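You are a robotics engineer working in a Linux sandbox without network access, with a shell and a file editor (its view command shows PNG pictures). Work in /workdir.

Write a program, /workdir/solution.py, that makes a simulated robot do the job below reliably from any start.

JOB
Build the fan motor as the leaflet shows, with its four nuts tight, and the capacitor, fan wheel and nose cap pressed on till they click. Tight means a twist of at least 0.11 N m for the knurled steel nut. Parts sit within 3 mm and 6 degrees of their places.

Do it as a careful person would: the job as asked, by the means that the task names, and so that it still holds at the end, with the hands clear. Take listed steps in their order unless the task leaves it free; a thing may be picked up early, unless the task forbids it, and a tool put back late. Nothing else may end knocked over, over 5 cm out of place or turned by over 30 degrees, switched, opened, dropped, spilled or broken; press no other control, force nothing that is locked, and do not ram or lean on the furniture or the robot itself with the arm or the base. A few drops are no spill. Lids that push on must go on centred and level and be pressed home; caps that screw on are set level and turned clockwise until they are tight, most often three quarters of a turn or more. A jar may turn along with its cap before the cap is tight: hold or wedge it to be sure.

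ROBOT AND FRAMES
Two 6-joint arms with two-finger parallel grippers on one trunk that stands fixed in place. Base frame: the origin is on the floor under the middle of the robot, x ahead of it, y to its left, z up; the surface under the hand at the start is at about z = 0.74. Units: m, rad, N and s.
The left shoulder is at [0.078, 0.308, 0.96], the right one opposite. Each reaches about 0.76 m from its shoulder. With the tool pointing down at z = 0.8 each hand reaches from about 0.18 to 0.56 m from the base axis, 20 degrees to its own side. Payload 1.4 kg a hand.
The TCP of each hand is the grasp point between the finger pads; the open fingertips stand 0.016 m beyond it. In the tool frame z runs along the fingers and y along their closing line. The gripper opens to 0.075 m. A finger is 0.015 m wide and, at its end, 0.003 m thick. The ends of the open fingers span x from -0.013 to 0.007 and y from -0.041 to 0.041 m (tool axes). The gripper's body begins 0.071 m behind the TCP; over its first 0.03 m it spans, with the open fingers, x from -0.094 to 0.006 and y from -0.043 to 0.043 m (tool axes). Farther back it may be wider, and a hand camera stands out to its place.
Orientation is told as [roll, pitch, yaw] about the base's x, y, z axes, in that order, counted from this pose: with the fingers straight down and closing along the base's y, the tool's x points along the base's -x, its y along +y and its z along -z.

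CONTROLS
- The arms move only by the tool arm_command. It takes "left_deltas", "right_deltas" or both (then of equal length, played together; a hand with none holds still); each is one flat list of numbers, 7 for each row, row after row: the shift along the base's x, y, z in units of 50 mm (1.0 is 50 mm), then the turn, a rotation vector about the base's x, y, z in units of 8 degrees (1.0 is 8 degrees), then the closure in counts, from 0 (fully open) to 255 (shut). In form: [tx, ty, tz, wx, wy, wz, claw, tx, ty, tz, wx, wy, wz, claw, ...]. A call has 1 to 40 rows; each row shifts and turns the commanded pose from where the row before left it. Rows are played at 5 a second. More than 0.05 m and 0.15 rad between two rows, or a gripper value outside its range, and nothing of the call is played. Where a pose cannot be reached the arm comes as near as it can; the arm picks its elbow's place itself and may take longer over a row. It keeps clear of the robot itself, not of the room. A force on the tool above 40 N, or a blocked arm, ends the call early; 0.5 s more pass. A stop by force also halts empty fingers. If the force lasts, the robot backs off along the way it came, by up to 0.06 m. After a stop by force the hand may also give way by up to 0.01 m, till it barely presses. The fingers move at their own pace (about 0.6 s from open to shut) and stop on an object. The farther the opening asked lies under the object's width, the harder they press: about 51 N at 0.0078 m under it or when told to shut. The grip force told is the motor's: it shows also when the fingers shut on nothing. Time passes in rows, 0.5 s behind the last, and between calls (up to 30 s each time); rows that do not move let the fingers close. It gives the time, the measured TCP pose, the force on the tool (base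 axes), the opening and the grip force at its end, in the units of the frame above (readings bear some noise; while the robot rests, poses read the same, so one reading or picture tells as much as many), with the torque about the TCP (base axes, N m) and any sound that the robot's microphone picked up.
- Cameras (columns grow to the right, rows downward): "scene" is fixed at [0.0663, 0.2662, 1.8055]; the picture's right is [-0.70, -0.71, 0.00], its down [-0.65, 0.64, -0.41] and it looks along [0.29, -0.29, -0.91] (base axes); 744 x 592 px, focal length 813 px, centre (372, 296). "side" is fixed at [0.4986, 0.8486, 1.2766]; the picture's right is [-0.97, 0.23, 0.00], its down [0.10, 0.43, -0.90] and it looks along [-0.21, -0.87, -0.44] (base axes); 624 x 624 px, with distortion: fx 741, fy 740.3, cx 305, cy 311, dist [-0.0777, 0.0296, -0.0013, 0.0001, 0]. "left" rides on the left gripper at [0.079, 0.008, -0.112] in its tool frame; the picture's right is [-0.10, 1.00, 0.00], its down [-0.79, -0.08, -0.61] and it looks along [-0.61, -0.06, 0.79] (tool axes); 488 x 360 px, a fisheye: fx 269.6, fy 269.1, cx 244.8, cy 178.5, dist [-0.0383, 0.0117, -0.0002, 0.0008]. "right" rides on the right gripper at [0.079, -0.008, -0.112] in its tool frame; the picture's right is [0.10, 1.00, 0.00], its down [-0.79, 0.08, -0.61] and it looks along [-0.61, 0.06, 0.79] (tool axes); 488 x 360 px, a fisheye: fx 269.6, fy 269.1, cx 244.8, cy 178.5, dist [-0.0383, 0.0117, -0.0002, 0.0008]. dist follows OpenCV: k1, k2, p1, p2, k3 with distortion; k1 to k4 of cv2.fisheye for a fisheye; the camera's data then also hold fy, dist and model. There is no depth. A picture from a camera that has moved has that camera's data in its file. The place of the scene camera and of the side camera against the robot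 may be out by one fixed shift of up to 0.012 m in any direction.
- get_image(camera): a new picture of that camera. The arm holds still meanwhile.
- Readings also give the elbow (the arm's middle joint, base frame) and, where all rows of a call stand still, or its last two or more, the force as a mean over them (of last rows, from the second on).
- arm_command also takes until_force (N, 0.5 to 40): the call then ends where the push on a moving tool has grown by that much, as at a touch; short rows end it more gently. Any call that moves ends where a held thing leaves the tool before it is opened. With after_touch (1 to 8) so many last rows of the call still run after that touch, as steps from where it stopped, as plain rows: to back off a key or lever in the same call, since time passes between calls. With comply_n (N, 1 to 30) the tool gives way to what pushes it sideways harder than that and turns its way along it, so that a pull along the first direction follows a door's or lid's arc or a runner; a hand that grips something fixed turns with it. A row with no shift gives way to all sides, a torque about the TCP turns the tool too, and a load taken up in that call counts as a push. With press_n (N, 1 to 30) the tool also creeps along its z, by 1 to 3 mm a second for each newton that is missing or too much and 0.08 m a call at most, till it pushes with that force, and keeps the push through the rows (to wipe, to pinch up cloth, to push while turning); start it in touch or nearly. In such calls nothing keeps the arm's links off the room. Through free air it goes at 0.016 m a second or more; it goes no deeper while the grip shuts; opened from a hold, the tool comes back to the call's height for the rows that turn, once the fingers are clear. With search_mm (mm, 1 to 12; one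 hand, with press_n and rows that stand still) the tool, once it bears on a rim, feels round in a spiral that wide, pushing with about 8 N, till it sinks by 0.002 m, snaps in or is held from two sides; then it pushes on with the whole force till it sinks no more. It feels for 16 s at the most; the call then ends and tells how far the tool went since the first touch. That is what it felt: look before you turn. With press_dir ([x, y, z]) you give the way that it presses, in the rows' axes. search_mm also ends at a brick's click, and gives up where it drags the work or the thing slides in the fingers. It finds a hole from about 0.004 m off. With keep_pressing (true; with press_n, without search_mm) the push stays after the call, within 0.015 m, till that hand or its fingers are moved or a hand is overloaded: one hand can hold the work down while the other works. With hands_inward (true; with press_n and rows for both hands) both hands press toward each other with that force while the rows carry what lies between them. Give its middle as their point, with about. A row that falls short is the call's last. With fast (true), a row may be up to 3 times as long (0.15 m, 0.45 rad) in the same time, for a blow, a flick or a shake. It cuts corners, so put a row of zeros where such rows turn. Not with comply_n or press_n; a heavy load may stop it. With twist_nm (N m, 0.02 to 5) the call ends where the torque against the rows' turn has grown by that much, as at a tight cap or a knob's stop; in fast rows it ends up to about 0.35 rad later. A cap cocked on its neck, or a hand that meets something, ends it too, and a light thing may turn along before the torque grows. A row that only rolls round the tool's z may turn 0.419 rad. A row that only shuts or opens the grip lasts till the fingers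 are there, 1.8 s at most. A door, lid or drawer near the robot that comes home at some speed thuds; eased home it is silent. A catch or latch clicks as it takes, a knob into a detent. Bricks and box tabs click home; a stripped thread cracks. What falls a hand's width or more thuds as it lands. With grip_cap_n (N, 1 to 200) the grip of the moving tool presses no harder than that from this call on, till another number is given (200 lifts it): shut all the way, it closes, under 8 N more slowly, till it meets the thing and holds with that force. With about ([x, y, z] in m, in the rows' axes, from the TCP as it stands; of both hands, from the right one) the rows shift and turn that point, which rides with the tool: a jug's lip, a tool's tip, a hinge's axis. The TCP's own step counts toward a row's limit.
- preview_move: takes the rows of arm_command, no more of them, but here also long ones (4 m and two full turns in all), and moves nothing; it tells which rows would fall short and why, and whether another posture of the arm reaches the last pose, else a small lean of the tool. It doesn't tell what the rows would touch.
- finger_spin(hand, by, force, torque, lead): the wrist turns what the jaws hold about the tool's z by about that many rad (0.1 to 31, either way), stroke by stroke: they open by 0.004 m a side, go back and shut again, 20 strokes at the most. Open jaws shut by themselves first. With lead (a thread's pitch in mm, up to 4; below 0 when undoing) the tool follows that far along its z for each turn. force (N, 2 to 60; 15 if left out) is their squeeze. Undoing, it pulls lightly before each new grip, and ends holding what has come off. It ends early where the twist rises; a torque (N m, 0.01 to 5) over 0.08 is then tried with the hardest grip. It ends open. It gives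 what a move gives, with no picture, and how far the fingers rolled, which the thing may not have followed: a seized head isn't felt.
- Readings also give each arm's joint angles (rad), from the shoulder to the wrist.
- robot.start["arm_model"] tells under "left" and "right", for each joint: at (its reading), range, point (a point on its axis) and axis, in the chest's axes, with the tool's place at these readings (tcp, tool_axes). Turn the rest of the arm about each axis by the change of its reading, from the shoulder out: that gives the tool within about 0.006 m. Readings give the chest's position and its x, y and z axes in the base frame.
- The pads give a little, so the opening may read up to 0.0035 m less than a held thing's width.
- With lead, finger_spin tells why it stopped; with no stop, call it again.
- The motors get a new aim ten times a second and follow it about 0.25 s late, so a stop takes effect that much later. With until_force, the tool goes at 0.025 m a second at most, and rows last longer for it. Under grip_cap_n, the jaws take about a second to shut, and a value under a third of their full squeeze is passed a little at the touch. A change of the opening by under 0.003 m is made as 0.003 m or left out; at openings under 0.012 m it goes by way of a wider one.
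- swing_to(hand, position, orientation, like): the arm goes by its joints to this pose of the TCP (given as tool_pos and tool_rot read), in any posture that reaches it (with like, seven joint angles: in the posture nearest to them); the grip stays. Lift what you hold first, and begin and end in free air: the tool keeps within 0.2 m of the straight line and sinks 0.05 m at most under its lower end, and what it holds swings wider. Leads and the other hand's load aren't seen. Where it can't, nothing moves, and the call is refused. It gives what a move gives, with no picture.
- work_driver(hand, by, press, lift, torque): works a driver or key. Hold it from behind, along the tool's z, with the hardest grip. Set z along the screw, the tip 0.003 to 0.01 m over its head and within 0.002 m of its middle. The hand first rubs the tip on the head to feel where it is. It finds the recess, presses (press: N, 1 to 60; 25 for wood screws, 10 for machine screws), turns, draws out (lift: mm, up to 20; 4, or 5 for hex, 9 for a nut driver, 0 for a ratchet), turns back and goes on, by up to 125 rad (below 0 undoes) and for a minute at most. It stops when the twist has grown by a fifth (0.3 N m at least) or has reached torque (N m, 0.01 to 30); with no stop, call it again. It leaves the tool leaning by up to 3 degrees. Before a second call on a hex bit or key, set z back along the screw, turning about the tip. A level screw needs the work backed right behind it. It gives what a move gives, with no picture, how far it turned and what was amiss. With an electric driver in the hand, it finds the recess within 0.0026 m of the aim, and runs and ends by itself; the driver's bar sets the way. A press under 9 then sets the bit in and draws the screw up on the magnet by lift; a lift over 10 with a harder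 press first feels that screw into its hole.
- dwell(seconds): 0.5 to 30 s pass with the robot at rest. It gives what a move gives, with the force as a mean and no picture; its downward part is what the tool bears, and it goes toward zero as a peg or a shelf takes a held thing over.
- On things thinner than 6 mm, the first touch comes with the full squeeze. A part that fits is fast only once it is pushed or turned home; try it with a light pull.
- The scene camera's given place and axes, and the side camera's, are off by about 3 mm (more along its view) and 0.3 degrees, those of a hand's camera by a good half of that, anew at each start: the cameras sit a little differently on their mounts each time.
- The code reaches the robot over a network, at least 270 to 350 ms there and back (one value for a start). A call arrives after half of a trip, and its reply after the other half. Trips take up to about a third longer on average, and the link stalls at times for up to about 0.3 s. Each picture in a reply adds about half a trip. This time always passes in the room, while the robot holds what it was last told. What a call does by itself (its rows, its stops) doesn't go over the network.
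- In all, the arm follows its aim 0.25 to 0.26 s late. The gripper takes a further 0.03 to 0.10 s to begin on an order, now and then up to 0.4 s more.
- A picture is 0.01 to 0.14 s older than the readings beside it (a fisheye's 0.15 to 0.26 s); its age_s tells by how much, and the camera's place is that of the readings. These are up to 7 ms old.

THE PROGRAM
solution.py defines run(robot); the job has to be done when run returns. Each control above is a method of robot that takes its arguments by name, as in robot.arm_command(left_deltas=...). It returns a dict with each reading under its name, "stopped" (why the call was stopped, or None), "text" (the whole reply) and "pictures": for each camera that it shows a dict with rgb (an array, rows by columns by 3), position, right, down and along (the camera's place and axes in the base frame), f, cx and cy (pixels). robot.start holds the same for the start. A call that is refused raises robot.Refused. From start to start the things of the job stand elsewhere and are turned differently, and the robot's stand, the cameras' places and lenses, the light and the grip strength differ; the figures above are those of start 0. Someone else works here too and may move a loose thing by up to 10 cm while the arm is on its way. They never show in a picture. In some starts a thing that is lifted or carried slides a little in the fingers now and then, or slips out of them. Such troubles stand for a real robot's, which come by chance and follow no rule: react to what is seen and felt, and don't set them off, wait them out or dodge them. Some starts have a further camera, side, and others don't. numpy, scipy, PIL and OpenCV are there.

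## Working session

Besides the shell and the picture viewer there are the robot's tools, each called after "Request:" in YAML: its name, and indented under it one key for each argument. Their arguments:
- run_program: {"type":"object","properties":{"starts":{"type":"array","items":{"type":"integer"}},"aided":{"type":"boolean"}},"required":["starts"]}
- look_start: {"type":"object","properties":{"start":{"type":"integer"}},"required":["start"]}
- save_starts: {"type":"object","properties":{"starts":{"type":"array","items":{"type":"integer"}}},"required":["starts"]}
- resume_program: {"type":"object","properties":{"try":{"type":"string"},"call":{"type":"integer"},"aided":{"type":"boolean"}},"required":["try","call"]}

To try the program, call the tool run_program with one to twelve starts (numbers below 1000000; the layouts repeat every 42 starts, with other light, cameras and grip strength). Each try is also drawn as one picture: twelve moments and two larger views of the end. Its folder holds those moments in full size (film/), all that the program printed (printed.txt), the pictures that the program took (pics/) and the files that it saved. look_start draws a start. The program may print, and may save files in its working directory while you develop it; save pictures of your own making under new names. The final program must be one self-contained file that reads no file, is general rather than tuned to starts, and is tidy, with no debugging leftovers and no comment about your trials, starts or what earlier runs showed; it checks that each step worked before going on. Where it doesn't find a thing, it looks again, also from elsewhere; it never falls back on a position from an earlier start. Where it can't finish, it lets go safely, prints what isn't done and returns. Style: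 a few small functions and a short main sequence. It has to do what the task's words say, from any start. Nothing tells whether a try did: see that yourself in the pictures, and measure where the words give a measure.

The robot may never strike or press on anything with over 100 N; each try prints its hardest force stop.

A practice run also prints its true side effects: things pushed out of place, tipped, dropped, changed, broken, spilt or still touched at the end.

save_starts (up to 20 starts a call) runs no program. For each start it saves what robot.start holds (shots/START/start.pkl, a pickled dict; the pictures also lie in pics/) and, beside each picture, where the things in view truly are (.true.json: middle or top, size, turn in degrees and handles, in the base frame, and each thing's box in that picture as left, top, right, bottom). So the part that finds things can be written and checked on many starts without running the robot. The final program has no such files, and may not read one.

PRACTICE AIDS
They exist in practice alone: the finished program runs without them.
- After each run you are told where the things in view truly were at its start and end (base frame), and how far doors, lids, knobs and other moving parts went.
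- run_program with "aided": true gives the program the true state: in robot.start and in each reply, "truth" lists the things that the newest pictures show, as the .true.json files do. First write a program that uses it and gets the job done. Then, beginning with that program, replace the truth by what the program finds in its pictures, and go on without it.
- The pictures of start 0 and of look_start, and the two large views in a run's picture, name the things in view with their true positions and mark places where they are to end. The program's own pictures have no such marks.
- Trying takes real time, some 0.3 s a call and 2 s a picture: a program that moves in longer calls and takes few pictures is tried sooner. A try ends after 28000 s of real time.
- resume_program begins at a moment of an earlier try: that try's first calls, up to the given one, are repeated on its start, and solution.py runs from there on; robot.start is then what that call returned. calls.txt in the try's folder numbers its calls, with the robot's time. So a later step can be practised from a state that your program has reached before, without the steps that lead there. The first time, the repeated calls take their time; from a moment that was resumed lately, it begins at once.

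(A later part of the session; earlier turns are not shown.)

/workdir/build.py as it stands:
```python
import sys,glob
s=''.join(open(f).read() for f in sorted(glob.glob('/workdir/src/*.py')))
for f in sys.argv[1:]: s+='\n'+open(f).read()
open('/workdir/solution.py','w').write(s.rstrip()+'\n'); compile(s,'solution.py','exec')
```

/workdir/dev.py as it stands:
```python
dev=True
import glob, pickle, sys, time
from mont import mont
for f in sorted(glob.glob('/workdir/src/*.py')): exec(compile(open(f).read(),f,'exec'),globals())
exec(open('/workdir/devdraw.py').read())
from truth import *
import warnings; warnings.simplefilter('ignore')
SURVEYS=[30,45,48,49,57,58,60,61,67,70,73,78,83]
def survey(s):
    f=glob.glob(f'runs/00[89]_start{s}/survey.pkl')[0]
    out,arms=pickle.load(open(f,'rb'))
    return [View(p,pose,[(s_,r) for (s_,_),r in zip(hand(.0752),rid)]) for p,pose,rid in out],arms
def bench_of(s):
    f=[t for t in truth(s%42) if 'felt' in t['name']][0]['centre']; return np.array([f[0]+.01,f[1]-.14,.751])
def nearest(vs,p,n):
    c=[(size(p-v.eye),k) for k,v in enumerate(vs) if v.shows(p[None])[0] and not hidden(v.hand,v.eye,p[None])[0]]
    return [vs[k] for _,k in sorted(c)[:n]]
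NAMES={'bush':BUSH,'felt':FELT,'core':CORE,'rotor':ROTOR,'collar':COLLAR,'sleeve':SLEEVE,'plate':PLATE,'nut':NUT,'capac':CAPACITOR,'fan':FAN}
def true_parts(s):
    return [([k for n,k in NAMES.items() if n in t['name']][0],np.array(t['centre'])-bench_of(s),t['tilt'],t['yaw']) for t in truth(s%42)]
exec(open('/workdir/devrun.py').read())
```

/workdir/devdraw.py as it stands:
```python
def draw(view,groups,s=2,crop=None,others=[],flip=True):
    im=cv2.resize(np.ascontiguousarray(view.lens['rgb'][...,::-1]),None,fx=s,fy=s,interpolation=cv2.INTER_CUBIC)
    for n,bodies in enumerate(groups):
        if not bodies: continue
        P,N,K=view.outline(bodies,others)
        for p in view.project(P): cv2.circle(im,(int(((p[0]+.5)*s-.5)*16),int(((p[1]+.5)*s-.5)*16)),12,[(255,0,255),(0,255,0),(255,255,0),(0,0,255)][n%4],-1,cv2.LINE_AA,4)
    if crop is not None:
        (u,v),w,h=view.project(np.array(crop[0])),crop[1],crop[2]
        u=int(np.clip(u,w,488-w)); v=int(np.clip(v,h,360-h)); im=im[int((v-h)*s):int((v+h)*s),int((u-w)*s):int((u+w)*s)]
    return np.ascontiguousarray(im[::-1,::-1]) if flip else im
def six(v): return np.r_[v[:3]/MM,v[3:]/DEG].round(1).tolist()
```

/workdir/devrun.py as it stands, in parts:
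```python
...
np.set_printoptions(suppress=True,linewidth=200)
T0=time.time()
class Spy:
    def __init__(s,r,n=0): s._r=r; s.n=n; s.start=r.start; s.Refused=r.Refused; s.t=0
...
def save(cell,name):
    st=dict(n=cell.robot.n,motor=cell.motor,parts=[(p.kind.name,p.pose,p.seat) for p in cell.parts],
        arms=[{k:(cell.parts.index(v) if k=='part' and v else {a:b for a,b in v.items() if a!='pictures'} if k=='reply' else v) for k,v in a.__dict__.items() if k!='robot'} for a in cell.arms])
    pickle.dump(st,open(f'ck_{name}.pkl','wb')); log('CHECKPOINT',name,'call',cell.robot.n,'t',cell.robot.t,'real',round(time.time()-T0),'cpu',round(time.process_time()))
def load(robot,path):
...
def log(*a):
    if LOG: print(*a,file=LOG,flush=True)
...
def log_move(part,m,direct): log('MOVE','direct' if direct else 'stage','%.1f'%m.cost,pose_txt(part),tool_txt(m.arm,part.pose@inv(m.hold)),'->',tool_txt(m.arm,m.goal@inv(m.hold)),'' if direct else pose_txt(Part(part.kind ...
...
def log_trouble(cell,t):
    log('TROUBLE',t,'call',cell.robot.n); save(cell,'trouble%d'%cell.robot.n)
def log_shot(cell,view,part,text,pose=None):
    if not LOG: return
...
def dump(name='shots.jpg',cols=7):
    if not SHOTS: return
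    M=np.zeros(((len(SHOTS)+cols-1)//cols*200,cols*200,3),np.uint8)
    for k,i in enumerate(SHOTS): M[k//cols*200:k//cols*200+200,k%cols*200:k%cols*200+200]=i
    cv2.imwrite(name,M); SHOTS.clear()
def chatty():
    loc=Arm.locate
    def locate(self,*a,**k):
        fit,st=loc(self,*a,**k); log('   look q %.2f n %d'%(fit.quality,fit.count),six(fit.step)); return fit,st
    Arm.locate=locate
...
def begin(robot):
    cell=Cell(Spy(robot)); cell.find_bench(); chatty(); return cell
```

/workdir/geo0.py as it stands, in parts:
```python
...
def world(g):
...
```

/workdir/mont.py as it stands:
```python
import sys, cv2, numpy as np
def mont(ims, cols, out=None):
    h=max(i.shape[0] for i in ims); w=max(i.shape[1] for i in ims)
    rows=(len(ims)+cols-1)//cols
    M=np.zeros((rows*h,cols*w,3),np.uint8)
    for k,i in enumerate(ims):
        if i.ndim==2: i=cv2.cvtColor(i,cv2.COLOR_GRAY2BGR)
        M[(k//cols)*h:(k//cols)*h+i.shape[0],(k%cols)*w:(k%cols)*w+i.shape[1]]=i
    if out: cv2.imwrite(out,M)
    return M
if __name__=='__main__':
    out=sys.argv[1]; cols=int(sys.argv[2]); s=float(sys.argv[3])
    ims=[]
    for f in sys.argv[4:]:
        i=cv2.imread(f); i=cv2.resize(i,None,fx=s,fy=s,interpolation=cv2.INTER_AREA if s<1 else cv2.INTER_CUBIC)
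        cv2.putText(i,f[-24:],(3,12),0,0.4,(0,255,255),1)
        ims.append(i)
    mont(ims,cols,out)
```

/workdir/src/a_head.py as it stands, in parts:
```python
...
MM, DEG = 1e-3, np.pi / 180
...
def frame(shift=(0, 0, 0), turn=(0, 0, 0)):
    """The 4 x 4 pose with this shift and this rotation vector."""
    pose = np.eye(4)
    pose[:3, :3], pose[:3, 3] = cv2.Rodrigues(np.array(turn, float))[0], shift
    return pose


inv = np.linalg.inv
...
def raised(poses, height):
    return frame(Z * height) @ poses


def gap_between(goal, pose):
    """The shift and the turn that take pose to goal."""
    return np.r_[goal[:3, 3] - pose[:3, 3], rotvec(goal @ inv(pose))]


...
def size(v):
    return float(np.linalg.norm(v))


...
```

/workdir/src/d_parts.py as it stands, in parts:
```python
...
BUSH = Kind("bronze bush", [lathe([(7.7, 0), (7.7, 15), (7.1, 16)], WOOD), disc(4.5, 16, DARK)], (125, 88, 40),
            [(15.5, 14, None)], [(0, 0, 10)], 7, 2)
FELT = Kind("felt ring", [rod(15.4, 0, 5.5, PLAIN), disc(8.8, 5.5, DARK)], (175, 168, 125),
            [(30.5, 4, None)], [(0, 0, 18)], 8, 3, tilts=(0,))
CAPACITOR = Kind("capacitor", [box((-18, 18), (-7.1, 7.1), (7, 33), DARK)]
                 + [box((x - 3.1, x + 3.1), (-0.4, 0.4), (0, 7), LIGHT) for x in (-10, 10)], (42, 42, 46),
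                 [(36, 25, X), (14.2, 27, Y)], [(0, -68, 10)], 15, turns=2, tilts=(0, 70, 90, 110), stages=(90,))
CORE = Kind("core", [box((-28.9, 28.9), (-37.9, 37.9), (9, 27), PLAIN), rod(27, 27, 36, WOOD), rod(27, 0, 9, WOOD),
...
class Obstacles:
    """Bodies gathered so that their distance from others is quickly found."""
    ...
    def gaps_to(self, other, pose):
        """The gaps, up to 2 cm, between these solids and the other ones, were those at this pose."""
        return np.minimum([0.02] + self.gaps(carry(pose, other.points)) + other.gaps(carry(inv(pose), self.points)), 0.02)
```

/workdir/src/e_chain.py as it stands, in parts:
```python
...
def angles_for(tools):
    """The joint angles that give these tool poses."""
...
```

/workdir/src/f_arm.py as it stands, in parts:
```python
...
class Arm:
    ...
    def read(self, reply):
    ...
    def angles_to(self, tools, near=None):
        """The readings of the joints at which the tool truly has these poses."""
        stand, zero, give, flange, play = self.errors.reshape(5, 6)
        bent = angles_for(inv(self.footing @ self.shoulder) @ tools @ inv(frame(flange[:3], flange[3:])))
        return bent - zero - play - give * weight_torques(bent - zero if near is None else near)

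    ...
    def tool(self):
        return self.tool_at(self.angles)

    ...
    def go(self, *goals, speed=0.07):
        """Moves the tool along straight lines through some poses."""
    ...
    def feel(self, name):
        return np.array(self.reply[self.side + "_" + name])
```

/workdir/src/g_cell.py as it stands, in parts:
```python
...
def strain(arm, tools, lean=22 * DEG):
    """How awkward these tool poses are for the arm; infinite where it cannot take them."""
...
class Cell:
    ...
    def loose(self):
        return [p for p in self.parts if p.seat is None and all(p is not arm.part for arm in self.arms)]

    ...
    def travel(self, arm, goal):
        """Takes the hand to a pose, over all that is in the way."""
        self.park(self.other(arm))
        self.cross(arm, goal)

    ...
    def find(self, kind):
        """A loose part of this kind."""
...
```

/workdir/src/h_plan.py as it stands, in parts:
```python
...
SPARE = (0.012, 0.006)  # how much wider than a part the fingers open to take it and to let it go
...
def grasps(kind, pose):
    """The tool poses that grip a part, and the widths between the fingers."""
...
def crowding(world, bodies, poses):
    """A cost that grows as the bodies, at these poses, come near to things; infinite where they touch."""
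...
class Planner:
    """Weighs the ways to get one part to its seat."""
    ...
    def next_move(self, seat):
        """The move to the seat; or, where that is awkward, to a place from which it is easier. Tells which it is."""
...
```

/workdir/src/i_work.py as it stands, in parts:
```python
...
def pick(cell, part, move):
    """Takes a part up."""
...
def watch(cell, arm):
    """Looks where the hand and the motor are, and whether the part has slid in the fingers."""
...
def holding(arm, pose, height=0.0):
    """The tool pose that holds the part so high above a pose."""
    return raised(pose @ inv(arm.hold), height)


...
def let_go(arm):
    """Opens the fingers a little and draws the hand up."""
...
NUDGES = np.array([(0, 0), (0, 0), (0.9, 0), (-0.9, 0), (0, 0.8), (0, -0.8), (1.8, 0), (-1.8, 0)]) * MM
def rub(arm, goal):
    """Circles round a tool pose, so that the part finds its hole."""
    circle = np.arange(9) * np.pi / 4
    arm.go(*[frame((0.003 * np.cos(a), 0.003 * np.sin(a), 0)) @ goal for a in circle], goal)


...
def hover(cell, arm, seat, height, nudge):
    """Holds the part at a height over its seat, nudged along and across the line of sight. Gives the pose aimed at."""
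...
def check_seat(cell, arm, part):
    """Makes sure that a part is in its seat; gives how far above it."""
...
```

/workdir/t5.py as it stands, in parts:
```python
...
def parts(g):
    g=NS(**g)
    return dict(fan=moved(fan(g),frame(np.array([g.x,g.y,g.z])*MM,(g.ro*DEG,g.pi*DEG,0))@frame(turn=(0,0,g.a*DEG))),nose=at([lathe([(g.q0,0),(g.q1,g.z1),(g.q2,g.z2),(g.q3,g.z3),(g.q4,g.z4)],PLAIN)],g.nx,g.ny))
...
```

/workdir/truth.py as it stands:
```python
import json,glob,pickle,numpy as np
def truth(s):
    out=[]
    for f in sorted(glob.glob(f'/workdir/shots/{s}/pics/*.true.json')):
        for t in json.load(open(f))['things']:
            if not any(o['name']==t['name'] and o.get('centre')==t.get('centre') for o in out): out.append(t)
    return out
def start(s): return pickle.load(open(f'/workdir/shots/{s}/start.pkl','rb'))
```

```bash
cd /workdir && python3 - <<'EOF'
exec(open('dev.py').read())
for s in range(42):
    for k,p,t,y in true_parts(s):
        if k is CAPACITOR: print(s,bench_of(s).round(3)[:2],(p*1000).round(),t,y)
EOF
```

```text
0 [ 0.439 -0.01 ] [-177.    9.    7.] 90 -169.0
1 [ 0.389 -0.11 ] [  -2. -170.    7.] 90 6.0
2 [ 0.489 -0.06 ] [-192.    9.    7.] 90 -176.0
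3 [ 0.539 -0.01 ] [-115. -160.    7.] 90 7.0
4 [ 0.489 -0.06 ] [ -40. -155.   18.] 0 -90.0
5 [ 0.489 -0.16 ] [-176.  -63.    7.] 90 105.0
6 [ 0.439 -0.01 ] [-202. -130.    5.] 113 180.0
7 [ 0.389 -0.11 ] [-191.    4.    7.] 90 174.0
8 [ 0.489 -0.11 ] [-146. -162.    7.] 90 59.0
9 [ 0.539 -0.06 ] [ -22. -121.    7.] 90 -67.0
10 [ 0.539 -0.06 ] [ -40. -155.   18.] 0 -90.0
11 [ 0.489 -0.16 ] [-186.  -36.    7.] 90 145.0
12 [ 0.539 -0.06 ] [ -40. -155.   18.] 0 -90.0
13 [ 0.539 -0.06 ] [ -80. -159.    7.] 90 9.0
14 [ 0.539 -0.01 ] [-176. -132.    7.] 90 175.0
15 [ 0.489 -0.11 ] [ -40. -155.   18.] 0 -90.0
16 [ 0.389 -0.06 ] [-206.  128.    3.] 116 180.0
17 [ 0.539 -0.06 ] [ -76. -132.    7.] 90 128.0
18 [ 0.389 -0.06 ] [-201.   -5.    5.] 127 -180.0
19 [ 0.539 -0.01 ] [-114. -155.    7.] 90 47.0
20 [ 0.439 -0.01 ] [ -85. -146.    7.] 90 20.0
21 [ 0.539 -0.06 ] [-134. -145.    7.] 90 -178.0
22 [ 0.489 -0.11 ] [-193.  -18.    7.] 90 -163.0
23 [ 0.489 -0.16 ] [   9. -164.    7.] 90 8.0
24 [ 0.489 -0.11 ] [-120. -158.    7.] 90 48.0
25 [ 0.539 -0.06 ] [ -40. -155.   18.] 0 -90.0
26 [ 0.539 -0.06 ] [ -40. -155.   18.] 0 -90.0
27 [ 0.539 -0.01 ] [-195.  115.    7.] 90 -166.0
28 [ 0.539 -0.11 ] [-211.  -72.    0.] 64 -180.0
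29 [ 0.539 -0.01 ] [  -2. -140.    7.] 90 26.0
30 [ 0.389 -0.06 ] [ -40. -155.   18.] 0 -90.0
31 [ 0.539 -0.11 ] [-180. -120.    7.] 90 143.0
32 [ 0.439 -0.11 ] [-178.   16.    7.] 90 107.0
33 [ 0.389 -0.06 ] [-179. -155.    7.] 90 153.0
34 [ 0.439 -0.16 ] [-141. -159.    7.] 90 -175.0
35 [ 0.489 -0.06 ] [ -40. -155.   18.] 0 -90.0
36 [ 0.539 -0.11 ] [-204.  -56.    4.] 119 -179.0
37 [ 0.439 -0.11 ] [-188. -114.    7.] 90 -164.0
38 [ 0.439 -0.16 ] [ -53. -153.   19.] 0 -90.0
39 [ 0.439 -0.06 ] [-177. -114.    7.] 90 121.0
40 [ 0.439 -0.11 ] [-204.    2.    4.] 113 -180.0
41 [ 0.389 -0.01 ] [ -40. -155.   18.] 0 -90.0
```

```bash
cd /workdir && python3 - <<'EOF'
import re
s=open('src/d_parts.py').read()
s=s.replace("[(0, -68, 10)], 15,","[(0, -68, 11)], 14,")
open('src/d_parts.py','w').write(s)
s=open('devrun.py').read()
s=s.replace("""    log('TROUBLE',t,'call',cell.robot.n); save(cell,'trouble%d'%cell.robot.n)
""","""    log('TROUBLE',t,'call',cell.robot.n); save(cell,'trouble%d'%cell.robot.n); LIMIT['troubles']-=1
    if LIMIT['troubles']<0: raise RuntimeError('too many troubles')
""")
s=s.replace("T0=time.time()\n","T0=time.time(); LIMIT=dict(troubles=2,real=3600)\n")
s=s.replace("            s.n+=1\n","            s.n+=1\n            if time.time()-T0>LIMIT['real']: raise RuntimeError('out of real time')\n")
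open('devrun.py','w').write(s)
EOF
cat > xb.py <<'EOF'
def state(arm,pose,txt): log(txt,six(gap_between(arm.tool@arm.hold,pose)),arm.feel('force'),arm.feel('moment'),arm.clicked,arm.reply['stopped'])
def to_hover(cell):
    part=cell.find(CAPACITOR); seat=CAPACITOR.seats[0]
    move,direct=Planner(cell,part).next_move(seat); log_move(part,move,direct); pick(cell,part,move); arm=move.arm
    seat=inv(cell.motor)@move.goal
    cell.travel(arm,holding(arm,cell.motor@seat,.026)); pose=hover(cell,arm,seat,.016,NUDGES[0]); cell.seat=seat; save(cell,'caphover')
    return arm,seat,pose
def run(robot):
    if robot.start['time']<1: cell=begin(robot)
    else: cell=load(robot,'/workdir/runs/027_start1/ck_00bush.pkl'); chatty()
    arm,seat,pose=to_hover(cell)
    if robot.start['time']<1:
        for h in np.arange(12,-30,-2):
            arm.go(holding(arm,pose,h*MM),speed=.015); state(arm,pose,'step %d'%h)
            if h==2: rub(arm,holding(arm,pose,h*MM)); state(arm,pose,'rubbed'); watch(cell,arm)
            if arm.clicked or arm.feel('force')[2]>32: break
    else:
        arm.go(holding(arm,pose,8*MM),speed=.015); state(arm,pose,'down')
        r=cell.robot.arm_command(**{arm.side+'_deltas':[0,0,0,0,0,0,255]*10},press_n=22,search_mm=3,press_dir=[0,0,-1]); arm.read(r); log(r['text']); state(arm,pose,'searched')
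    watch(cell,arm); state(arm,pose,'end'); part=arm.part; let_go(arm); part.seat=seat; check_seat(cell,arm,part); dump()
EOF
python3 build.py devdraw.py devrun.py xb.py
```

```text
(no output)
```

Request:
run_program:
  starts: [4]

```text
start 4: the program ran to its end; ended at 154 s after 64 calls; force stops 0; side effects: none; picture: runs/028_start4/film.png
truly, at the start (base frame, m): bronze bush middle [0.469, 0.039, 0.759], turned 84.0 degrees; oil felt ring middle [0.479, 0.08, 0.762], turned -90.0 degrees; wound motor core middle [0.56, 0.209, 0.769], turned 63.0 degrees; motor rotor middle [0.335, -0.047, 0.813], turned 97.0 degrees; red shaft collar middle [0.529, 0.085, 0.757], turned 110.0 degrees; black stud sleeve middle [0.378, 0.235, 0.76], turned 44.0 degrees; black stud sleeve middle [0.405, 0.159, 0.76], turned 28.0 degrees; black stud sleeve middle [0.413, 0.118, 0.76], turned -152.0 degrees; black stud sleeve middle [0.356, -0.133, 0.76], turned 89.0 degrees; bearing plate middle [0.549, -0.23, 0.769], turned -90.0 degrees; knurled steel nut middle [0.295, -0.188, 0.758], turned -33.0 degrees; knurled steel nut middle [0.303, -0.319, 0.758], turned 39.0 degrees; knurled steel nut middle [0.563, -0.349, 0.758], turned 35.0 degrees; knurled steel nut middle [0.427, -0.445, 0.758], turned 173.0 degrees; black run capacitor middle [0.449, -0.215, 0.769], turned -90.0 degrees; teal fan wheel middle [0.453, -0.354, 0.765], turned 91.0 degrees
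truly, at the end (base frame, m): bronze bush middle [0.469, 0.039, 0.759], turned 84.0 degrees; oil felt ring middle [0.479, 0.08, 0.762], turned -90.0 degrees; wound motor core middle [0.56, 0.209, 0.769], turned 63.0 degrees; motor rotor middle [0.335, -0.047, 0.813], turned 97.0 degrees; red shaft collar middle [0.529, 0.085, 0.757], turned 110.0 degrees; black stud sleeve middle [0.378, 0.235, 0.76], turned 44.0 degrees; black stud sleeve middle [0.405, 0.159, 0.76], turned 28.0 degrees; black stud sleeve middle [0.413, 0.118, 0.76], turned -152.0 degrees; black stud sleeve middle [0.356, -0.133, 0.76], turned 89.0 degrees; bearing plate middle [0.549, -0.23, 0.769], turned -90.0 degrees; knurled steel nut middle [0.295, -0.188, 0.758], turned -33.0 degrees; knurled steel nut middle [0.303, -0.319, 0.758], turned 39.0 degrees; knurled steel nut middle [0.563, -0.349, 0.758], turned 35.0 degrees; knurled steel nut middle [0.427, -0.445, 0.758], turned 173.0 degrees; black run capacitor middle [0.49, -0.128, 0.78], turned -90.0 degrees; teal fan wheel middle [0.453, -0.354, 0.765], turned 91.0 degrees
```

Request:
resume_program:
  try: "027_start1"
  call: 52

```text
start 1: the program ran to its end; ended at 199 s after 25 calls; force stops 0; side effects: none; picture: runs/029_start1/film.png
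truly, at the start (base frame, m): bronze bush middle [0.495, -0.03, 0.759], turned 127.0 degrees; oil felt ring middle [0.379, 0.03, 0.762], turned -90.0 degrees; wound motor core middle [0.424, 0.113, 0.769], turned -105.0 degrees; motor rotor middle [0.28, -0.075, 0.813], turned -10.0 degrees; red shaft collar middle [0.307, -0.02, 0.757], turned -138.0 degrees; black stud sleeve middle [0.205, 0.277, 0.76], turned -148.0 degrees; black stud sleeve middle [0.263, 0.054, 0.76], turned -124.0 degrees; black stud sleeve middle [0.314, 0.081, 0.76], turned 70.0 degrees; black stud sleeve middle [0.486, 0.131, 0.76], turned 77.0 degrees; bearing plate middle [0.449, -0.28, 0.769], turned -90.0 degrees; knurled steel nut middle [0.217, -0.231, 0.758], turned 123.0 degrees; knurled steel nut middle [0.184, -0.344, 0.747], turned 32.0 degrees; knurled steel nut middle [0.238, -0.434, 0.758], turned -88.0 degrees; knurled steel nut middle [0.239, -0.406, 0.758], turned -90.0 degrees; black run capacitor middle [0.387, -0.28, 0.758], turned 6.0 degrees; teal fan wheel middle [0.374, -0.459, 0.766], turned -80.0 degrees
truly, at the end (base frame, m): bronze bush middle [0.389, -0.109, 0.769], turned 143.0 degrees; oil felt ring middle [0.379, 0.03, 0.762], turned -90.0 degrees; wound motor core middle [0.424, 0.113, 0.769], turned -105.0 degrees; motor rotor middle [0.28, -0.075, 0.813], turned -10.0 degrees; red shaft collar middle [0.307, -0.02, 0.757], turned -138.0 degrees; black stud sleeve middle [0.205, 0.277, 0.76], turned -148.0 degrees; black stud sleeve middle [0.263, 0.054, 0.76], turned -124.0 degrees; black stud sleeve middle [0.314, 0.081, 0.76], turned 70.0 degrees; black stud sleeve middle [0.486, 0.131, 0.76], turned 77.0 degrees; bearing plate middle [0.453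, -0.279, 0.769], turned -90.0 degrees; knurled steel nut middle [0.217, -0.231, 0.758], turned 123.0 degrees; knurled steel nut middle [0.184, -0.344, 0.747], turned 32.0 degrees; knurled steel nut middle [0.238, -0.434, 0.758], turned -88.0 degrees; knurled steel nut middle [0.239, -0.406, 0.758], turned -90.0 degrees; black run capacitor middle [0.39, -0.178, 0.783], turned -90.0 degrees; teal fan wheel middle [0.374, -0.459, 0.766], turned -80.0 degrees
```

```bash
cd /workdir; grep -v "look q\|cross\|found" runs/028_start4/log.txt | cut -c1-220; echo; grep -v "look q\|cross\|found" runs/029_start1/log.txt | cut -c1-320
```

```text
CHECKPOINT survey28 call 28 t 68.6 real 138 cpu 66
MOVE direct 1.2 capacitor at [-40.0, -155.0, 21.0] tilt 1 yaw -1 right head -1 lean 20 q [0.3, 0.5, 0.4, 0.2, -0.1, 0.2] -> right head 0 lean 20 q [0.4, 0.7, 0.1, 0.4, -0.2, 0.4] 
  refit capacitor q 0.53 n 59 [-0.2, -0.1, -0.0, -0.2, 0.1, -0.1]
  refit capacitor q 0.51 n 63 [0.1, -0.2, -0.0, 0.0, 0.1, -0.0]
  gap 14.0 force 58.7
  refit capacitor q 0.28 n 49 [0.2, 0.3, 0.0, 0.3, 0.1, -0.5]
  hold off plan [0.3, -0.6, 1.1, 0.2, 0.1, -0.2]
  watch firm 0.55 n 55 [0.0, 0.2, 0.0, 0.1, 0.1, -0.2] slid 0.59 [-0.5, 0.2, 0.9, 0.2, 3.2, -0.3]
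   motor q 0.48 n 767 [-0.0, -0.1, -0.0, 0.0, 0.0, -0.2] [0.0, 0.0, 0.0, 0.0, 0.0, 0.0]
  watch firm 0.63 n 55 [0.0, 0.0, 0.0, 0.1, 0.1, -0.1] slid 0.70 [-0.1, 0.0, 0.4, 0.0, 2.6, -0.1]
   motor q 0.48 n 803 [-0.1, -0.0, 0.0, 0.0, 0.0, -0.1] [-0.0, -0.1, -0.0, 0.0, 0.0, -0.2]
  watch firm 0.41 n 55 [0.0, 0.0, 0.1, 0.1, 0.0, -0.1] slid 0.47 [-1.3, -0.1, 2.1, 0.1, -4.7, -0.1]
  hover [0. 0.] [0.2, 0.2, 15.7, -0.2, -0.0, -0.2]
CHECKPOINT caphover call 47 t 132.6 real 218 cpu 70
step 12 [-0.4, 0.0, 11.7, -0.3, -0.0, -0.2] [-1.3 -0.1  1.4] [-0.02  0.04  0.  ] False None
step 10 [-0.4, 0.3, 10.6, -0.3, 0.0, -0.2] [-1.2 -0.6  1.3] [-0.04  0.07  0.03] False None
step 8 [-0.6, 0.3, 8.1, -0.2, -0.0, -0.2] [0.8 1.1 1.4] [-0.03  0.06 -0.01] False None
step 6 [-0.6, 0.5, 7.3, -0.3, -0.0, -0.1] [-2.8 -2.4  3. ] [0.   0.07 0.02] False None
step 4 [0.1, 0.4, 5.7, -0.4, -0.1, -0.2] [-3.  -1.9  4. ] [-0.01  0.06  0.02] False None
step 2 [0.4, -0.2, 4.8, -0.4, -0.1, -0.2] [-0.9  0.2  5.2] [-0.04  0.14 -0.02] False None
rubbed [0.8, 0.1, 3.6, -0.2, -0.3, -0.2] [3.7 0.7 6.2] [-0.02  0.15 -0.07] False None
   motor q 0.47 n 813 [-0.2, -0.1, -0.0, -0.0, 0.0, 0.1] [-0.1, -0.1, 0.0, 0.0, 0.0, -0.2]
  watch firm 0.56 n 26 [-0.0, 0.0, -0.1, 0.0, 0.0, -0.0] slid 0.53 [-0.2, 0.0, -0.0, -0.0, 0.3, -0.0]
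step 0 [0.8, -0.1, 3.6, -0.3, -0.0, -0.3] [ 0.  -0.7  8.6] [-0.06  0.18 -0.04] False None
step -2 [0.8, -0.5, 2.4, -0.2, -0.2, -0.2] [ 0.3  0.1 10.1] [-0.08  0.22 -0.04] False None
step -4 [0.6, -0.3, 1.8, -0.2, -0.2, -0.2] [-1.9 -1.5 12.2] [-0.1   0.24 -0.07] False None
  HEARD snap call 59
step -6 [0.6, -0.0, -1.2, -0.2, -0.2, -0.2] [-1.2 -1.1 11.8] [-0.06  0.27 -0.08] True None
   motor q 0.46 n 822 [-0.0, -0.0, -0.0, 0.0, 0.0, -0.0] [-0.2, -0.2, -0.0, 0.0, 0.0, -0.2]
  watch firm 0.55 n 23 [-0.0, 0.0, -0.0, 0.0, 0.0, -0.1] slid 0.55 [-0.4, 0.0, 0.3, 0.0, 0.7, -0.1]
end [1.1, 0.1, -0.4, -0.2, -0.2, -0.3] [-1.2 -1.1 11.8] [-0.06  0.27 -0.08] True None
   motor q 0.48 n 819 [0.2, -0.1, 0.0, -0.0, 0.0, 0.1] [-0.3, -0.2, -0.0, 0.0, 0.0, -0.2]
  seated q 0.81 n 36 [0.0, 0.1, 0.8, -0.0, -0.1, -0.1]

MOVE direct 7.6 capacitor at [-6.0, -169.0, 7.0] tilt 83 yaw -99 right head -9 lean 45 q [0.1, 0.3, 1.2, -0.7, -0.2, 0.2] -> right head -89 lean -38 q [-0.1, 0.6, 0.5, 0.5, 0.7, 1.5] 
  refit capacitor q 0.48 n 52 [-1.7, 0.0, -0.1, -0.5, -0.2, -1.2]
  refit capacitor q 0.46 n 52 [-0.3, 0.1, -0.1, -0.4, -0.2, -0.6]
  gap 35.7 force 58.3
  refit capacitor q 0.24 n 44 [0.4, 0.1, 0.0, -0.2, 0.1, 0.1]
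  hold off plan [0.7, -0.4, 0.4, -0.0, 0.2, 0.0]
  watch firm 0.30 n 60 [0.0, 0.1, 0.0, -0.1, 0.0, 0.0] slid 0.55 [0.5, -0.0, 1.1, -1.5, -6.0, -0.1]
   motor q 0.55 n 587 [0.1, -0.0, -0.0, 0.0, -0.0, -0.0] [-0.0, 0.1, -0.0, 0.0, 0.0, 0.1]
  watch firm 0.64 n 61 [0.1, 0.1, 0.0, -0.0, 0.0, 0.2] slid 0.64 [0.1, 0.1, -0.1, -0.1, 0.0, 0.2]
   motor q 0.54 n 595 [-0.0, 0.0, -0.0, 0.0, -0.0, -0.0] [0.1, 0.1, -0.0, 0.0, 0.0, 0.1]
  watch firm 0.64 n 61 [0.1, -0.0, 0.0, -0.1, -0.0, 0.2] slid 0.65 [0.0, -0.1, 0.3, -0.2, -0.0, 0.2]
  hover [0. 0.] [-0.6, -0.3, 16.3, -0.1, -0.0, -0.2]
CHECKPOINT caphover call 70 t 173.3 real 205 cpu 7
down [-0.7, 0.5, 9.5, 0.5, 0.1, -0.3] [-2.6  1.2  1.4] [-0.08  0.04 -0.06] False None
time: 192.2
left_tool_pos: [0.2709, 0.4429, 0.9985]
left_tool_rot: [-0.002, -0.155, 0.433]
left_force: [0.9, 0.0, 0.2]
left_mean force: [0.03, 0.01, -0.01]
left_moment: [0.02, 0.04, 0.01]
left_finger_gap: 0.075
left_grip_force: 0.1
left_joint angles: [-0.586, -0.038, 0.0, 1.775, 1.253, 1.546, -0.15]
left_elbow: [0.0681, 0.305, 1.2239]
right_tool_pos: [0.3878, -0.1889, 0.8004]
right_tool_rot: [-0.021, 0.852, -1.588]
right_force: [-6.5, -5.3, 12.5]
right_mean force: [-2.63, -3.88, 10.97]
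right_moment: [-0.35, -0.18, -0.12]
right_finger_gap: 0.0357
right_grip_force: 58.2
right_joint angles: [-0.129, 0.735, 0.0, 2.03, 0.532, 0.731, 1.381]
right_elbow: [0.255, -0.3249, 1.1561]
right joints allow a turn about the tool's z of: [0.524, -3.665]
the right tool went since the first touch: [0.0004, -0.0011, -0.0021]
chest position: [-0.0002, 0.0001, 0.9599]
chest axes: [[1.0, 0.0, 0.0002], [0.0, 1.0, 0.0], [-0.0002, 0.0, 1.0]]
head pan, tilt: [-0.307, 1.096]
searched [-0.6, 1.1, 4.8, 3.7, 0.5, 0.1] [-6.5 -5.3 12.5] [-0.35 -0.18 -0.12] False None
   motor q 0.56 n 580 [0.1, 0.1, -0.0, 0.0, -0.0, 0.0] [0.0, 0.1, -0.0, 0.0, 0.0, 0.1]
  watch firm 0.66 n 42 [0.1, 0.0, 0.0, -0.0, -0.0, 0.1] slid 0.67 [0.1, -0.5, 0.6, -1.5, -0.0, 0.2]
end [-0.1, -0.5, 6.6, 4.1, 0.5, -0.2] [-6.5 -5.3 12.5] [-0.35 -0.18 -0.12] False None
   motor q 0.55 n 628 [0.2, 0.2, 0.0, 0.0, 0.0, -0.0] [0.2, 0.3, -0.0, 0.0, 0.0, 0.1]
  seated q 0.60 n 38 [-0.4, -0.1, 0.3, 0.1, -0.8, -0.4]
```

```bash
cd /workdir && ls runs/029_start1/film runs/029_start1/pics | tr '\n' ' '; cat runs/029_start1/calls.txt | tail -28 | cut -c1-160
```

```text
runs/029_start1/film: 00_0s.png 01_15s.png 02_28s.png 03_42s.png 04_56s.png 05_98s.png 06_106s.png 07_119s.png 08_135s.png 09_154s.png 10_175s.png 11_199s.png  runs/029_start1/pics: 068_right.json 068_right.png 073_right.json 073_right.png 075_right.json 075_right.png 079_right.json 079_right.png 082_right.json 082_right.png 085_right.json 085_right.png 088_right.json 088_right.png 094_right.json 094_right.png 098_right.json 098_right.png 50 136.7 s arm_command
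51 138.3 s arm_command
52 138.6 s get_image
53 140.0 s arm_command
54 145.2 s arm_command
55 146.5 s arm_command
56 146.8 s get_image
57 149.6 s arm_command
58 150.0 s get_image
59 152.3 s arm_command
60 153.6 s arm_command
61 153.9 s get_image
62 155.5 s arm_command
63 156.8 s arm_command
64 157.3 s get_image
65 164.9 s arm_command
66 165.2 s get_image
67 168.0 s arm_command
68 170.1 s arm_command
69 170.4 s get_image
70 173.3 s arm_command
71 174.7 s arm_command
72 192.2 s arm_command
73 192.5 s get_image
74 194.9 s swing_to
75 196.7 s arm_command
76 198.3 s arm_command
77 198.7 s get_image
```

View /workdir/runs/029_start1/film.png

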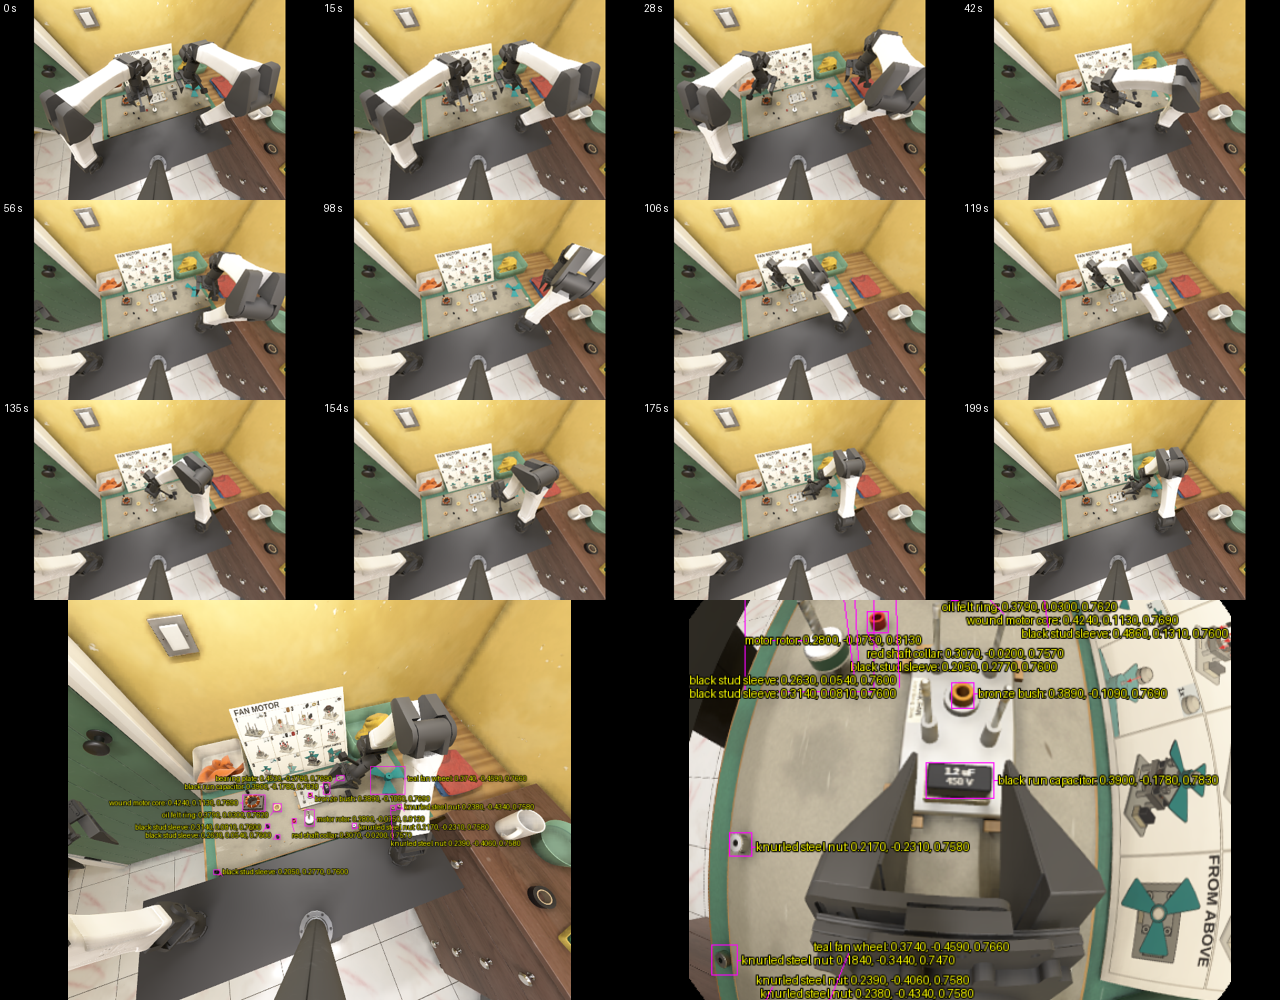

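```bash
cd /workdir && ls runs/028_start4/pics/*.png | tail -9 | tr '\n' ' '; python3 -c "
import cv2,numpy as np,glob
a=sorted(glob.glob('runs/028_start4/pics/*right.png'))
ims=[cv2.imread(f)[::-1,::-1] for f in [a[-8],a[-1],'runs/029_start1/pics/098_right.png','runs/029_start1/pics/073_right.png']]
ims=[cv2.resize(i,None,fx=1.4,fy=1.4,interpolation=cv2.INTER_CUBIC) for i in ims]
cv2.imwrite('v/a.jpg',np.vstack([np.hstack(ims[:2]),np.hstack(ims[2:4])]))"
```

```text
runs/028_start4/pics/043_right.png runs/028_start4/pics/045_right.png runs/028_start4/pics/050_right.png runs/028_start4/pics/054_right.png runs/028_start4/pics/056_right.png runs/028_start4/pics/060_right.png runs/028_start4/pics/071_right.png runs/028_start4/pics/076_right.png runs/028_start4/pics/081_right.png 
```

View /workdir/v/a.jpg

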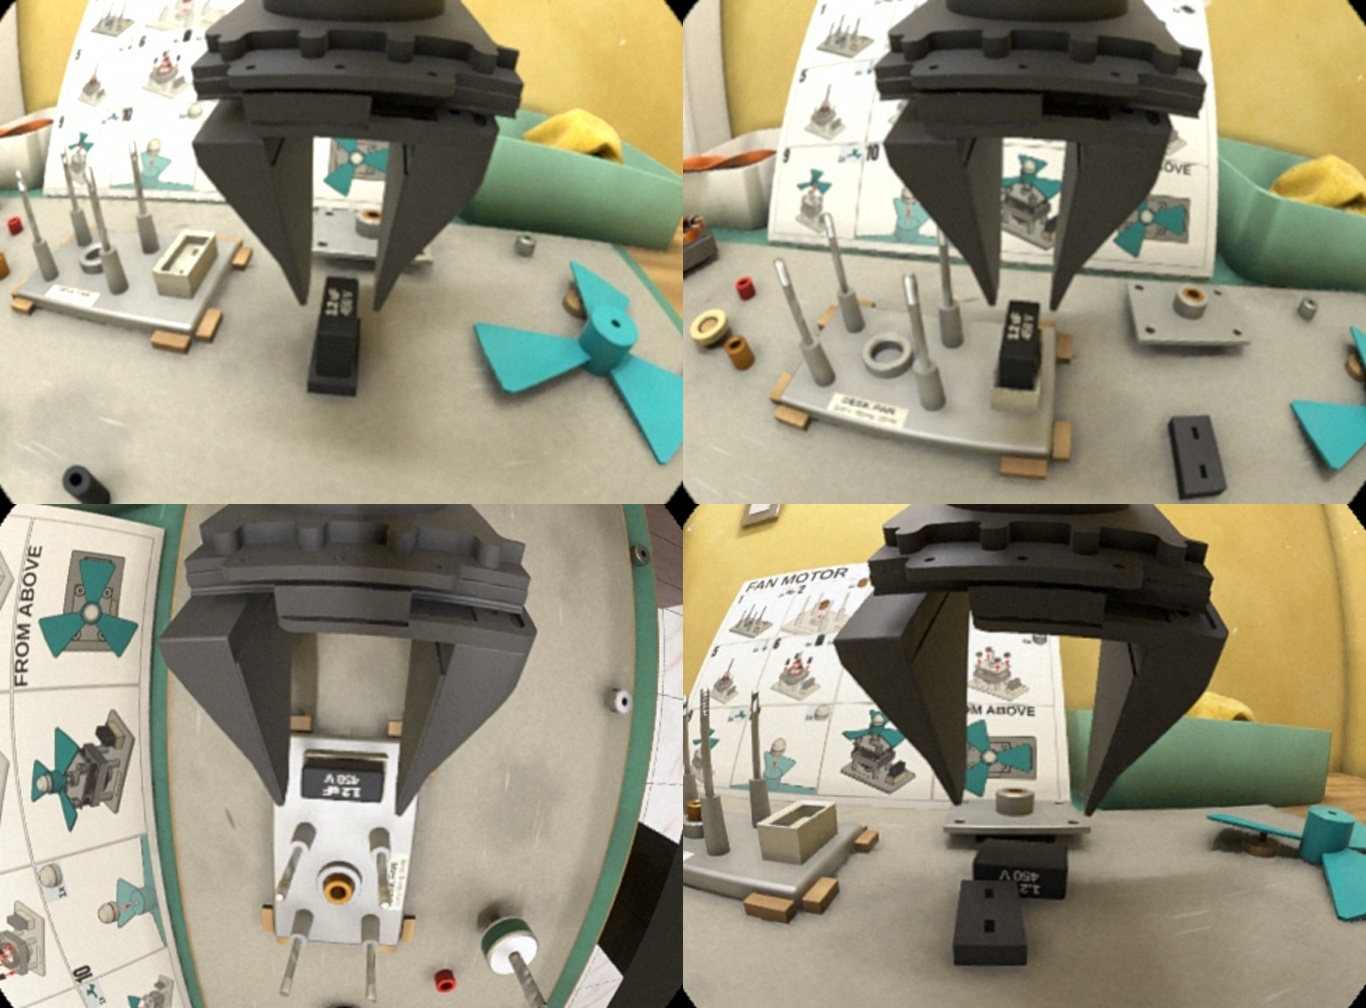

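```bash
cd /workdir
grep MOVE runs/027_start3/log.txt; cat > t27.py <<'EOF'
exec(open('dev.py').read())
log=print
class R: start=None; Refused=Exception
cell=load(R,glob.glob('runs/027_start3/ck_survey*.pkl')[0])
def explain(cell,part,seat):
    P=Planner(cell,part); m,d=P.next_move(seat); log_move(part,m,d)
    t0=part.pose@inv(m.hold); t1=m.goal@inv(m.hold)
    for nm,t,o in (('pick',t0,m.width+SPARE[0]),('pick+15',raised(t0,.015),m.width+SPARE[0]),('place',t1,m.width+SPARE[1]),('place+15',raised(t1,.015),m.width+SPARE[1])):
        print('  ',nm,'strain %.1f'%strain(m.arm,t[None])[0],'crowd %.1f'%crowding(P.world,P.hands[o],[t]),np.sort(P.world.gaps_to(P.hands[o],t)*1000)[:5].round(1),'itself %.1f'%crowding(Obstacles([part.body]),P.hands[o],[t]))
part=[p for p in cell.loose() if p.kind is BUSH][0]; explain(cell,part,BUSH.seats[0]); part.seat=BUSH.seats[0]
part=[p for p in cell.loose() if p.kind is FELT][0]; explain(cell,part,FELT.seats[0])
cell=load(R,'runs/027_start0/ck_00bush.pkl')
part=[p for p in cell.loose() if p.kind is FELT][0]; explain(cell,part,FELT.seats[0])
P=Planner(cell,part); picks,w=grasps(FELT,part.pose); picks=picks.reshape(24,-1,4,4); goal=raised(FELT.seats[0],FELT.drop)
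print('place crowding by heading (rows) and lean -35..55')
for h in range(12):
    print(h*15,[int(min(99,P.world.gaps_to(P.hands[w[0]+SPARE[1]],goal@inv(part.pose)@t).min()*1e4)) for t in picks[h]])
EOF
python3 t27.py
```

```text
MOVE direct 6.4 bronze bush at [94.0, 35.0, 10.0] tilt 0 yaw 0 left head -30 lean 35 q [-0.4, 1.3, -0.9, 0.5, -0.1, 0.1] -> left head -45 lean 34 q [-0.6, 0.9, -0.2, 0.3, -0.1, 0.2] 
MOVE direct 6.4 bronze bush at [94.0, 35.0, 10.0] tilt 0 yaw 0 left head -30 lean 35 q [-0.4, 1.3, -0.9, 0.5, -0.1, 0.1] -> left head -45 lean 34 q [-0.6, 0.9, -0.2, 0.3, -0.1, 0.2] 
   pick strain 0.5 crowd 1.0 [ 3.4  4.7  6.7  9.6 13.8] itself 0.5
   pick+15 strain 0.6 crowd 0.2 [ 8.9 12.  13.  13.  17.3] itself 0.3
   place strain 0.5 crowd 3.7 [2.3 2.6 2.6 2.6 3.5] itself 0.0
   place+15 strain 0.5 crowd 2.3 [2.5 2.6 2.6 6.4 9.4] itself 0.0
MOVE direct 9.1 felt ring at [-10.0, 140.0, 10.0] tilt 0 yaw 1 left head -13 lean 45 q [-0.4, 0.7, 0.4, -0.3, 0.1, -0.1] -> left head -45 lean 44 q [-0.5, 0.8, 0.0, -0.1, -0.2, 0.2] 
   pick strain 1.4 crowd 0.3 [ 6.8  9.3  9.9 10.  10. ] itself 0.6
   pick+15 strain 1.4 crowd 0.1 [10.  10.5 12.8 13.2 14.1] itself 0.4
   place strain 1.4 crowd 4.6 [0.5 2.8 3.3 4.2 4.9] itself 0.0
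   place+15 strain 1.4 crowd 1.1 [3.6 4.6 4.6 6.9 7.9] itself 0.0
MOVE direct 5.6 felt ring at [-10.0, 140.0, 10.0] tilt 0 yaw 0 left head -135 lean -30 q [-0.8, 0.7, 0.3, 0.5, 0.5, 1.6] -> left head 44 lean -29 q [-0.4, 1.3, -0.8, 1.2, -0.5, -1.2] 
   pick strain 0.9 crowd 0.3 [ 7.1 10.2 10.3 10.3 10.8] itself 0.6
   pick+15 strain 0.9 crowd 0.1 [13.1 13.7 13.8 17.5 17.7] itself 0.3
   place strain 0.6 crowd 1.8 [3.2 3.2 4.2 5.3 5.3] itself 0.0
   place+15 strain 0.7 crowd 1.3 [3.5 3.5 4.2 7.9 8.8] itself 0.0
place crowding by heading (rows) and lean -35..55
0 [-52, -60, -60, -59, -57, -54, -49, -59, -51, -57, -56, -53, -48, -53, -52, -52, -54, -55, -55]
15 [-56, -56, -56, -56, -56, -56, -56, -56, -56, -56, -52, -51, -42, -49, -53, -64, -64, -64, -64]
30 [-22, -17, -5, 9, -1, -18, -41, -43, -41, -37, -27, -21, -10, -10, 0, 4, 4, 4, 4]
45 [49, 33, 19, -3, -19, -49, -50, -50, -46, -43, -37, -30, -16, -9, -13, -4, 6, 17, 24]
60 [-15, -20, -37, -40, -45, -44, -46, -51, -38, -35, -50, -53, -52, -41, -34, -35, -34, -33, -27]
75 [-71, -72, -70, -65, -68, -71, -60, -61, -60, -73, -50, -43, -43, -61, -67, -66, -71, -68, -65]
90 [-49, -49, -49, -49, -49, -49, -49, -49, -49, -49, -39, 5, -22, -42, -44, -49, -49, -49, -49]
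105 [-71, -71, -69, -63, -66, -70, -58, -62, -58, -66, -56, -42, -45, -55, -69, -73, -70, -69, -72]
120 [-14, -17, -34, -40, -45, -44, -46, -53, -36, -41, -52, -53, -53, -42, -38, -33, -35, -37, -27]
135 [50, 36, 22, -5, -17, -43, -44, -43, -46, -44, -39, -29, -15, -8, -14, -5, 4, 15, 26]
150 [-23, -14, -4, 7, -5, -29, -39, -41, -41, -38, -31, -16, -9, -13, -4, 5, 5, -2, -2]
165 [-61, -61, -61, -61, -61, -61, -59, -61, -54, -55, -54, -48, -48, -49, -53, -60, -60, -60, -60]
```

```bash
cd /workdir && cat > t28.py <<'EOF'
exec(open('dev.py').read())
class R: start=None; Refused=Exception
for n in ('trouble42','fail'):
    cell=load(R,'runs/027_start3/ck_%s.pkl'%n); a=cell.arms[0]
    print(a.angles.round(3),a.reply['left_joint angles'],a.lead.round(3),a.tool[:3,3], a.angles_to(a.tool).round(3),a.angles_to(raised(a.tool,.02)).round(3),a.angles_to(raised(a.tool,-.035)).round(3))
    print(a.errors.reshape(5,6).round(4))
print(start(3)['arm_model']['left'])
EOF
python3 t28.py
```

```text
[-0.442  1.279 -1.032  0.679 -0.052  0.063] [0.442, 1.281, 0.0, 0.534, 0.682, 1.518, -0.063] [-0.    -0.001  0.005 -0.003 -0.002 -0.001] [0.08959357 0.03874405 0.05869438] [-0.442  1.279 -1.032  0.68  -0.052  0.063] [-0.442  1.29  -1.134  0.77  -0.052  0.063] [-0.442  1.305 -0.945  0.567 -0.052  0.062]
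[[ 0.0121 -0.0755  0.0056 -0.0023 -0.016   0.0084]
 [-0.0089  0.0142 -0.0019  0.024   0.0073 -0.0108]
 [-0.      0.0003  0.0001  0.0098  0.0108 -0.    ]
 [-0.0008 -0.0004 -0.0016 -0.0003  0.0002  0.0001]
 [-0.0006 -0.0002  0.0003  0.0011  0.003   0.0011]]
[-0.442  1.288 -1.057  0.693 -0.052  0.062] [0.442, 1.285, 0.0, 0.522, 0.688, 1.518, -0.063] [0. 0. 0. 0. 0. 0.] [0.09083683 0.03811112 0.06079764] [-0.442  1.288 -1.057  0.693 -0.052  0.062] [-0.442  1.309 -1.179  0.793 -0.052  0.063] [-0.442  1.31  -0.962  0.576 -0.052  0.062]
[[ 0.0121 -0.0755  0.0056 -0.0023 -0.016   0.0084]
 [-0.0089  0.0142 -0.0019  0.024   0.0073 -0.0108]
 [-0.      0.0003  0.0001  0.0098  0.0108 -0.    ]
 [-0.0008 -0.0004 -0.0016 -0.0003  0.0002  0.0001]
 [-0.0006 -0.0002  0.0002  0.0009  0.003   0.0011]]
{'at': [0.70145, 0.1604, 0.0, 1.51721, 1.46049, 1.56504, 0.69743], 'range': [[-2.58309, 3.01942], [-1.53589, 2.05949], [0.0, 0.0], [0.03491, 3.05433], [-1.53589, 1.53589], [0.03491, 3.10669], [-2.05949, 2.05949]], 'point': [[0.06, 0.3, -0.0409], [0.0753, 0.2871, 0.0], [0.0753, 0.2871, 0.0], [0.1075, 0.2599, 0.2606], [0.2984, 0.0985, 0.2942], [0.3288, 0.0729, 0.2203], [0.2986, 0.0981, 0.1849]], 'axis': [[0.0, 0.0, -1.0], [0.6454, 0.7639, 0.0], [0.0, 0.0, 0.0], [0.6454, 0.7639, 0.0], [0.6454, 0.7639, 0.0], [0.7639, -0.6454, 0.0037], [0.0009, 0.0068, 1.0]], 'slides': [False, False, False, False, False, False, False], 'tcp': [0.2545, 0.0974, 0.0539], 'tool_axes': [[-1.0, 0.004, 0.0008], [0.004, 1.0, -0.0068], [-0.0009, -0.0068, -1.0]]}
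```

```bash
cd /workdir && cat > xc.py <<'EOF'
def state(arm,pose,txt): log(txt,six(gap_between(arm.tool@arm.hold,pose)),arm.feel('force'),arm.feel('moment'),arm.clicked,arm.reply['stopped'])
def run(robot):
    cell=load(robot,'/workdir/runs/029_start1/ck_caphover.pkl'); chatty(); arm=cell.arms[1]; rec=[]
    seat=min((CAPACITOR.seats[0]@frame(turn=Z*k*np.pi) for k in (0,1)),key=lambda s:size(gap_between(s,arm.tool@arm.hold)[3:]))
    for off in ((0,4),(0,-4),(3,0)):
        pose=frame((off[0]*MM,off[1]*MM,0))@cell.motor@seat
        arm.go(holding(arm,pose,.02))
        for h in (14,10,7,4,1,-2,-5,-8,-11,-5,1,7):
            g=holding(arm,pose,h*MM); arm.go(g,g,g,g,speed=.015); state(arm,pose,'step %d'%h)
            rec.append((angles_for(inv(arm.shoulder)@arm.aim),arm.angles,arm.feel('force'),arm.feel('moment'),arm.reply.get('right_mean force')))
            if arm.clicked: break
        arm.go(holding(arm,pose,.02)); watch(cell,arm)
        pickle.dump(rec,open('rec.pkl','wb'))
    dump()
EOF
python3 build.py devdraw.py devrun.py xc.py
```

```text
(no output)
```

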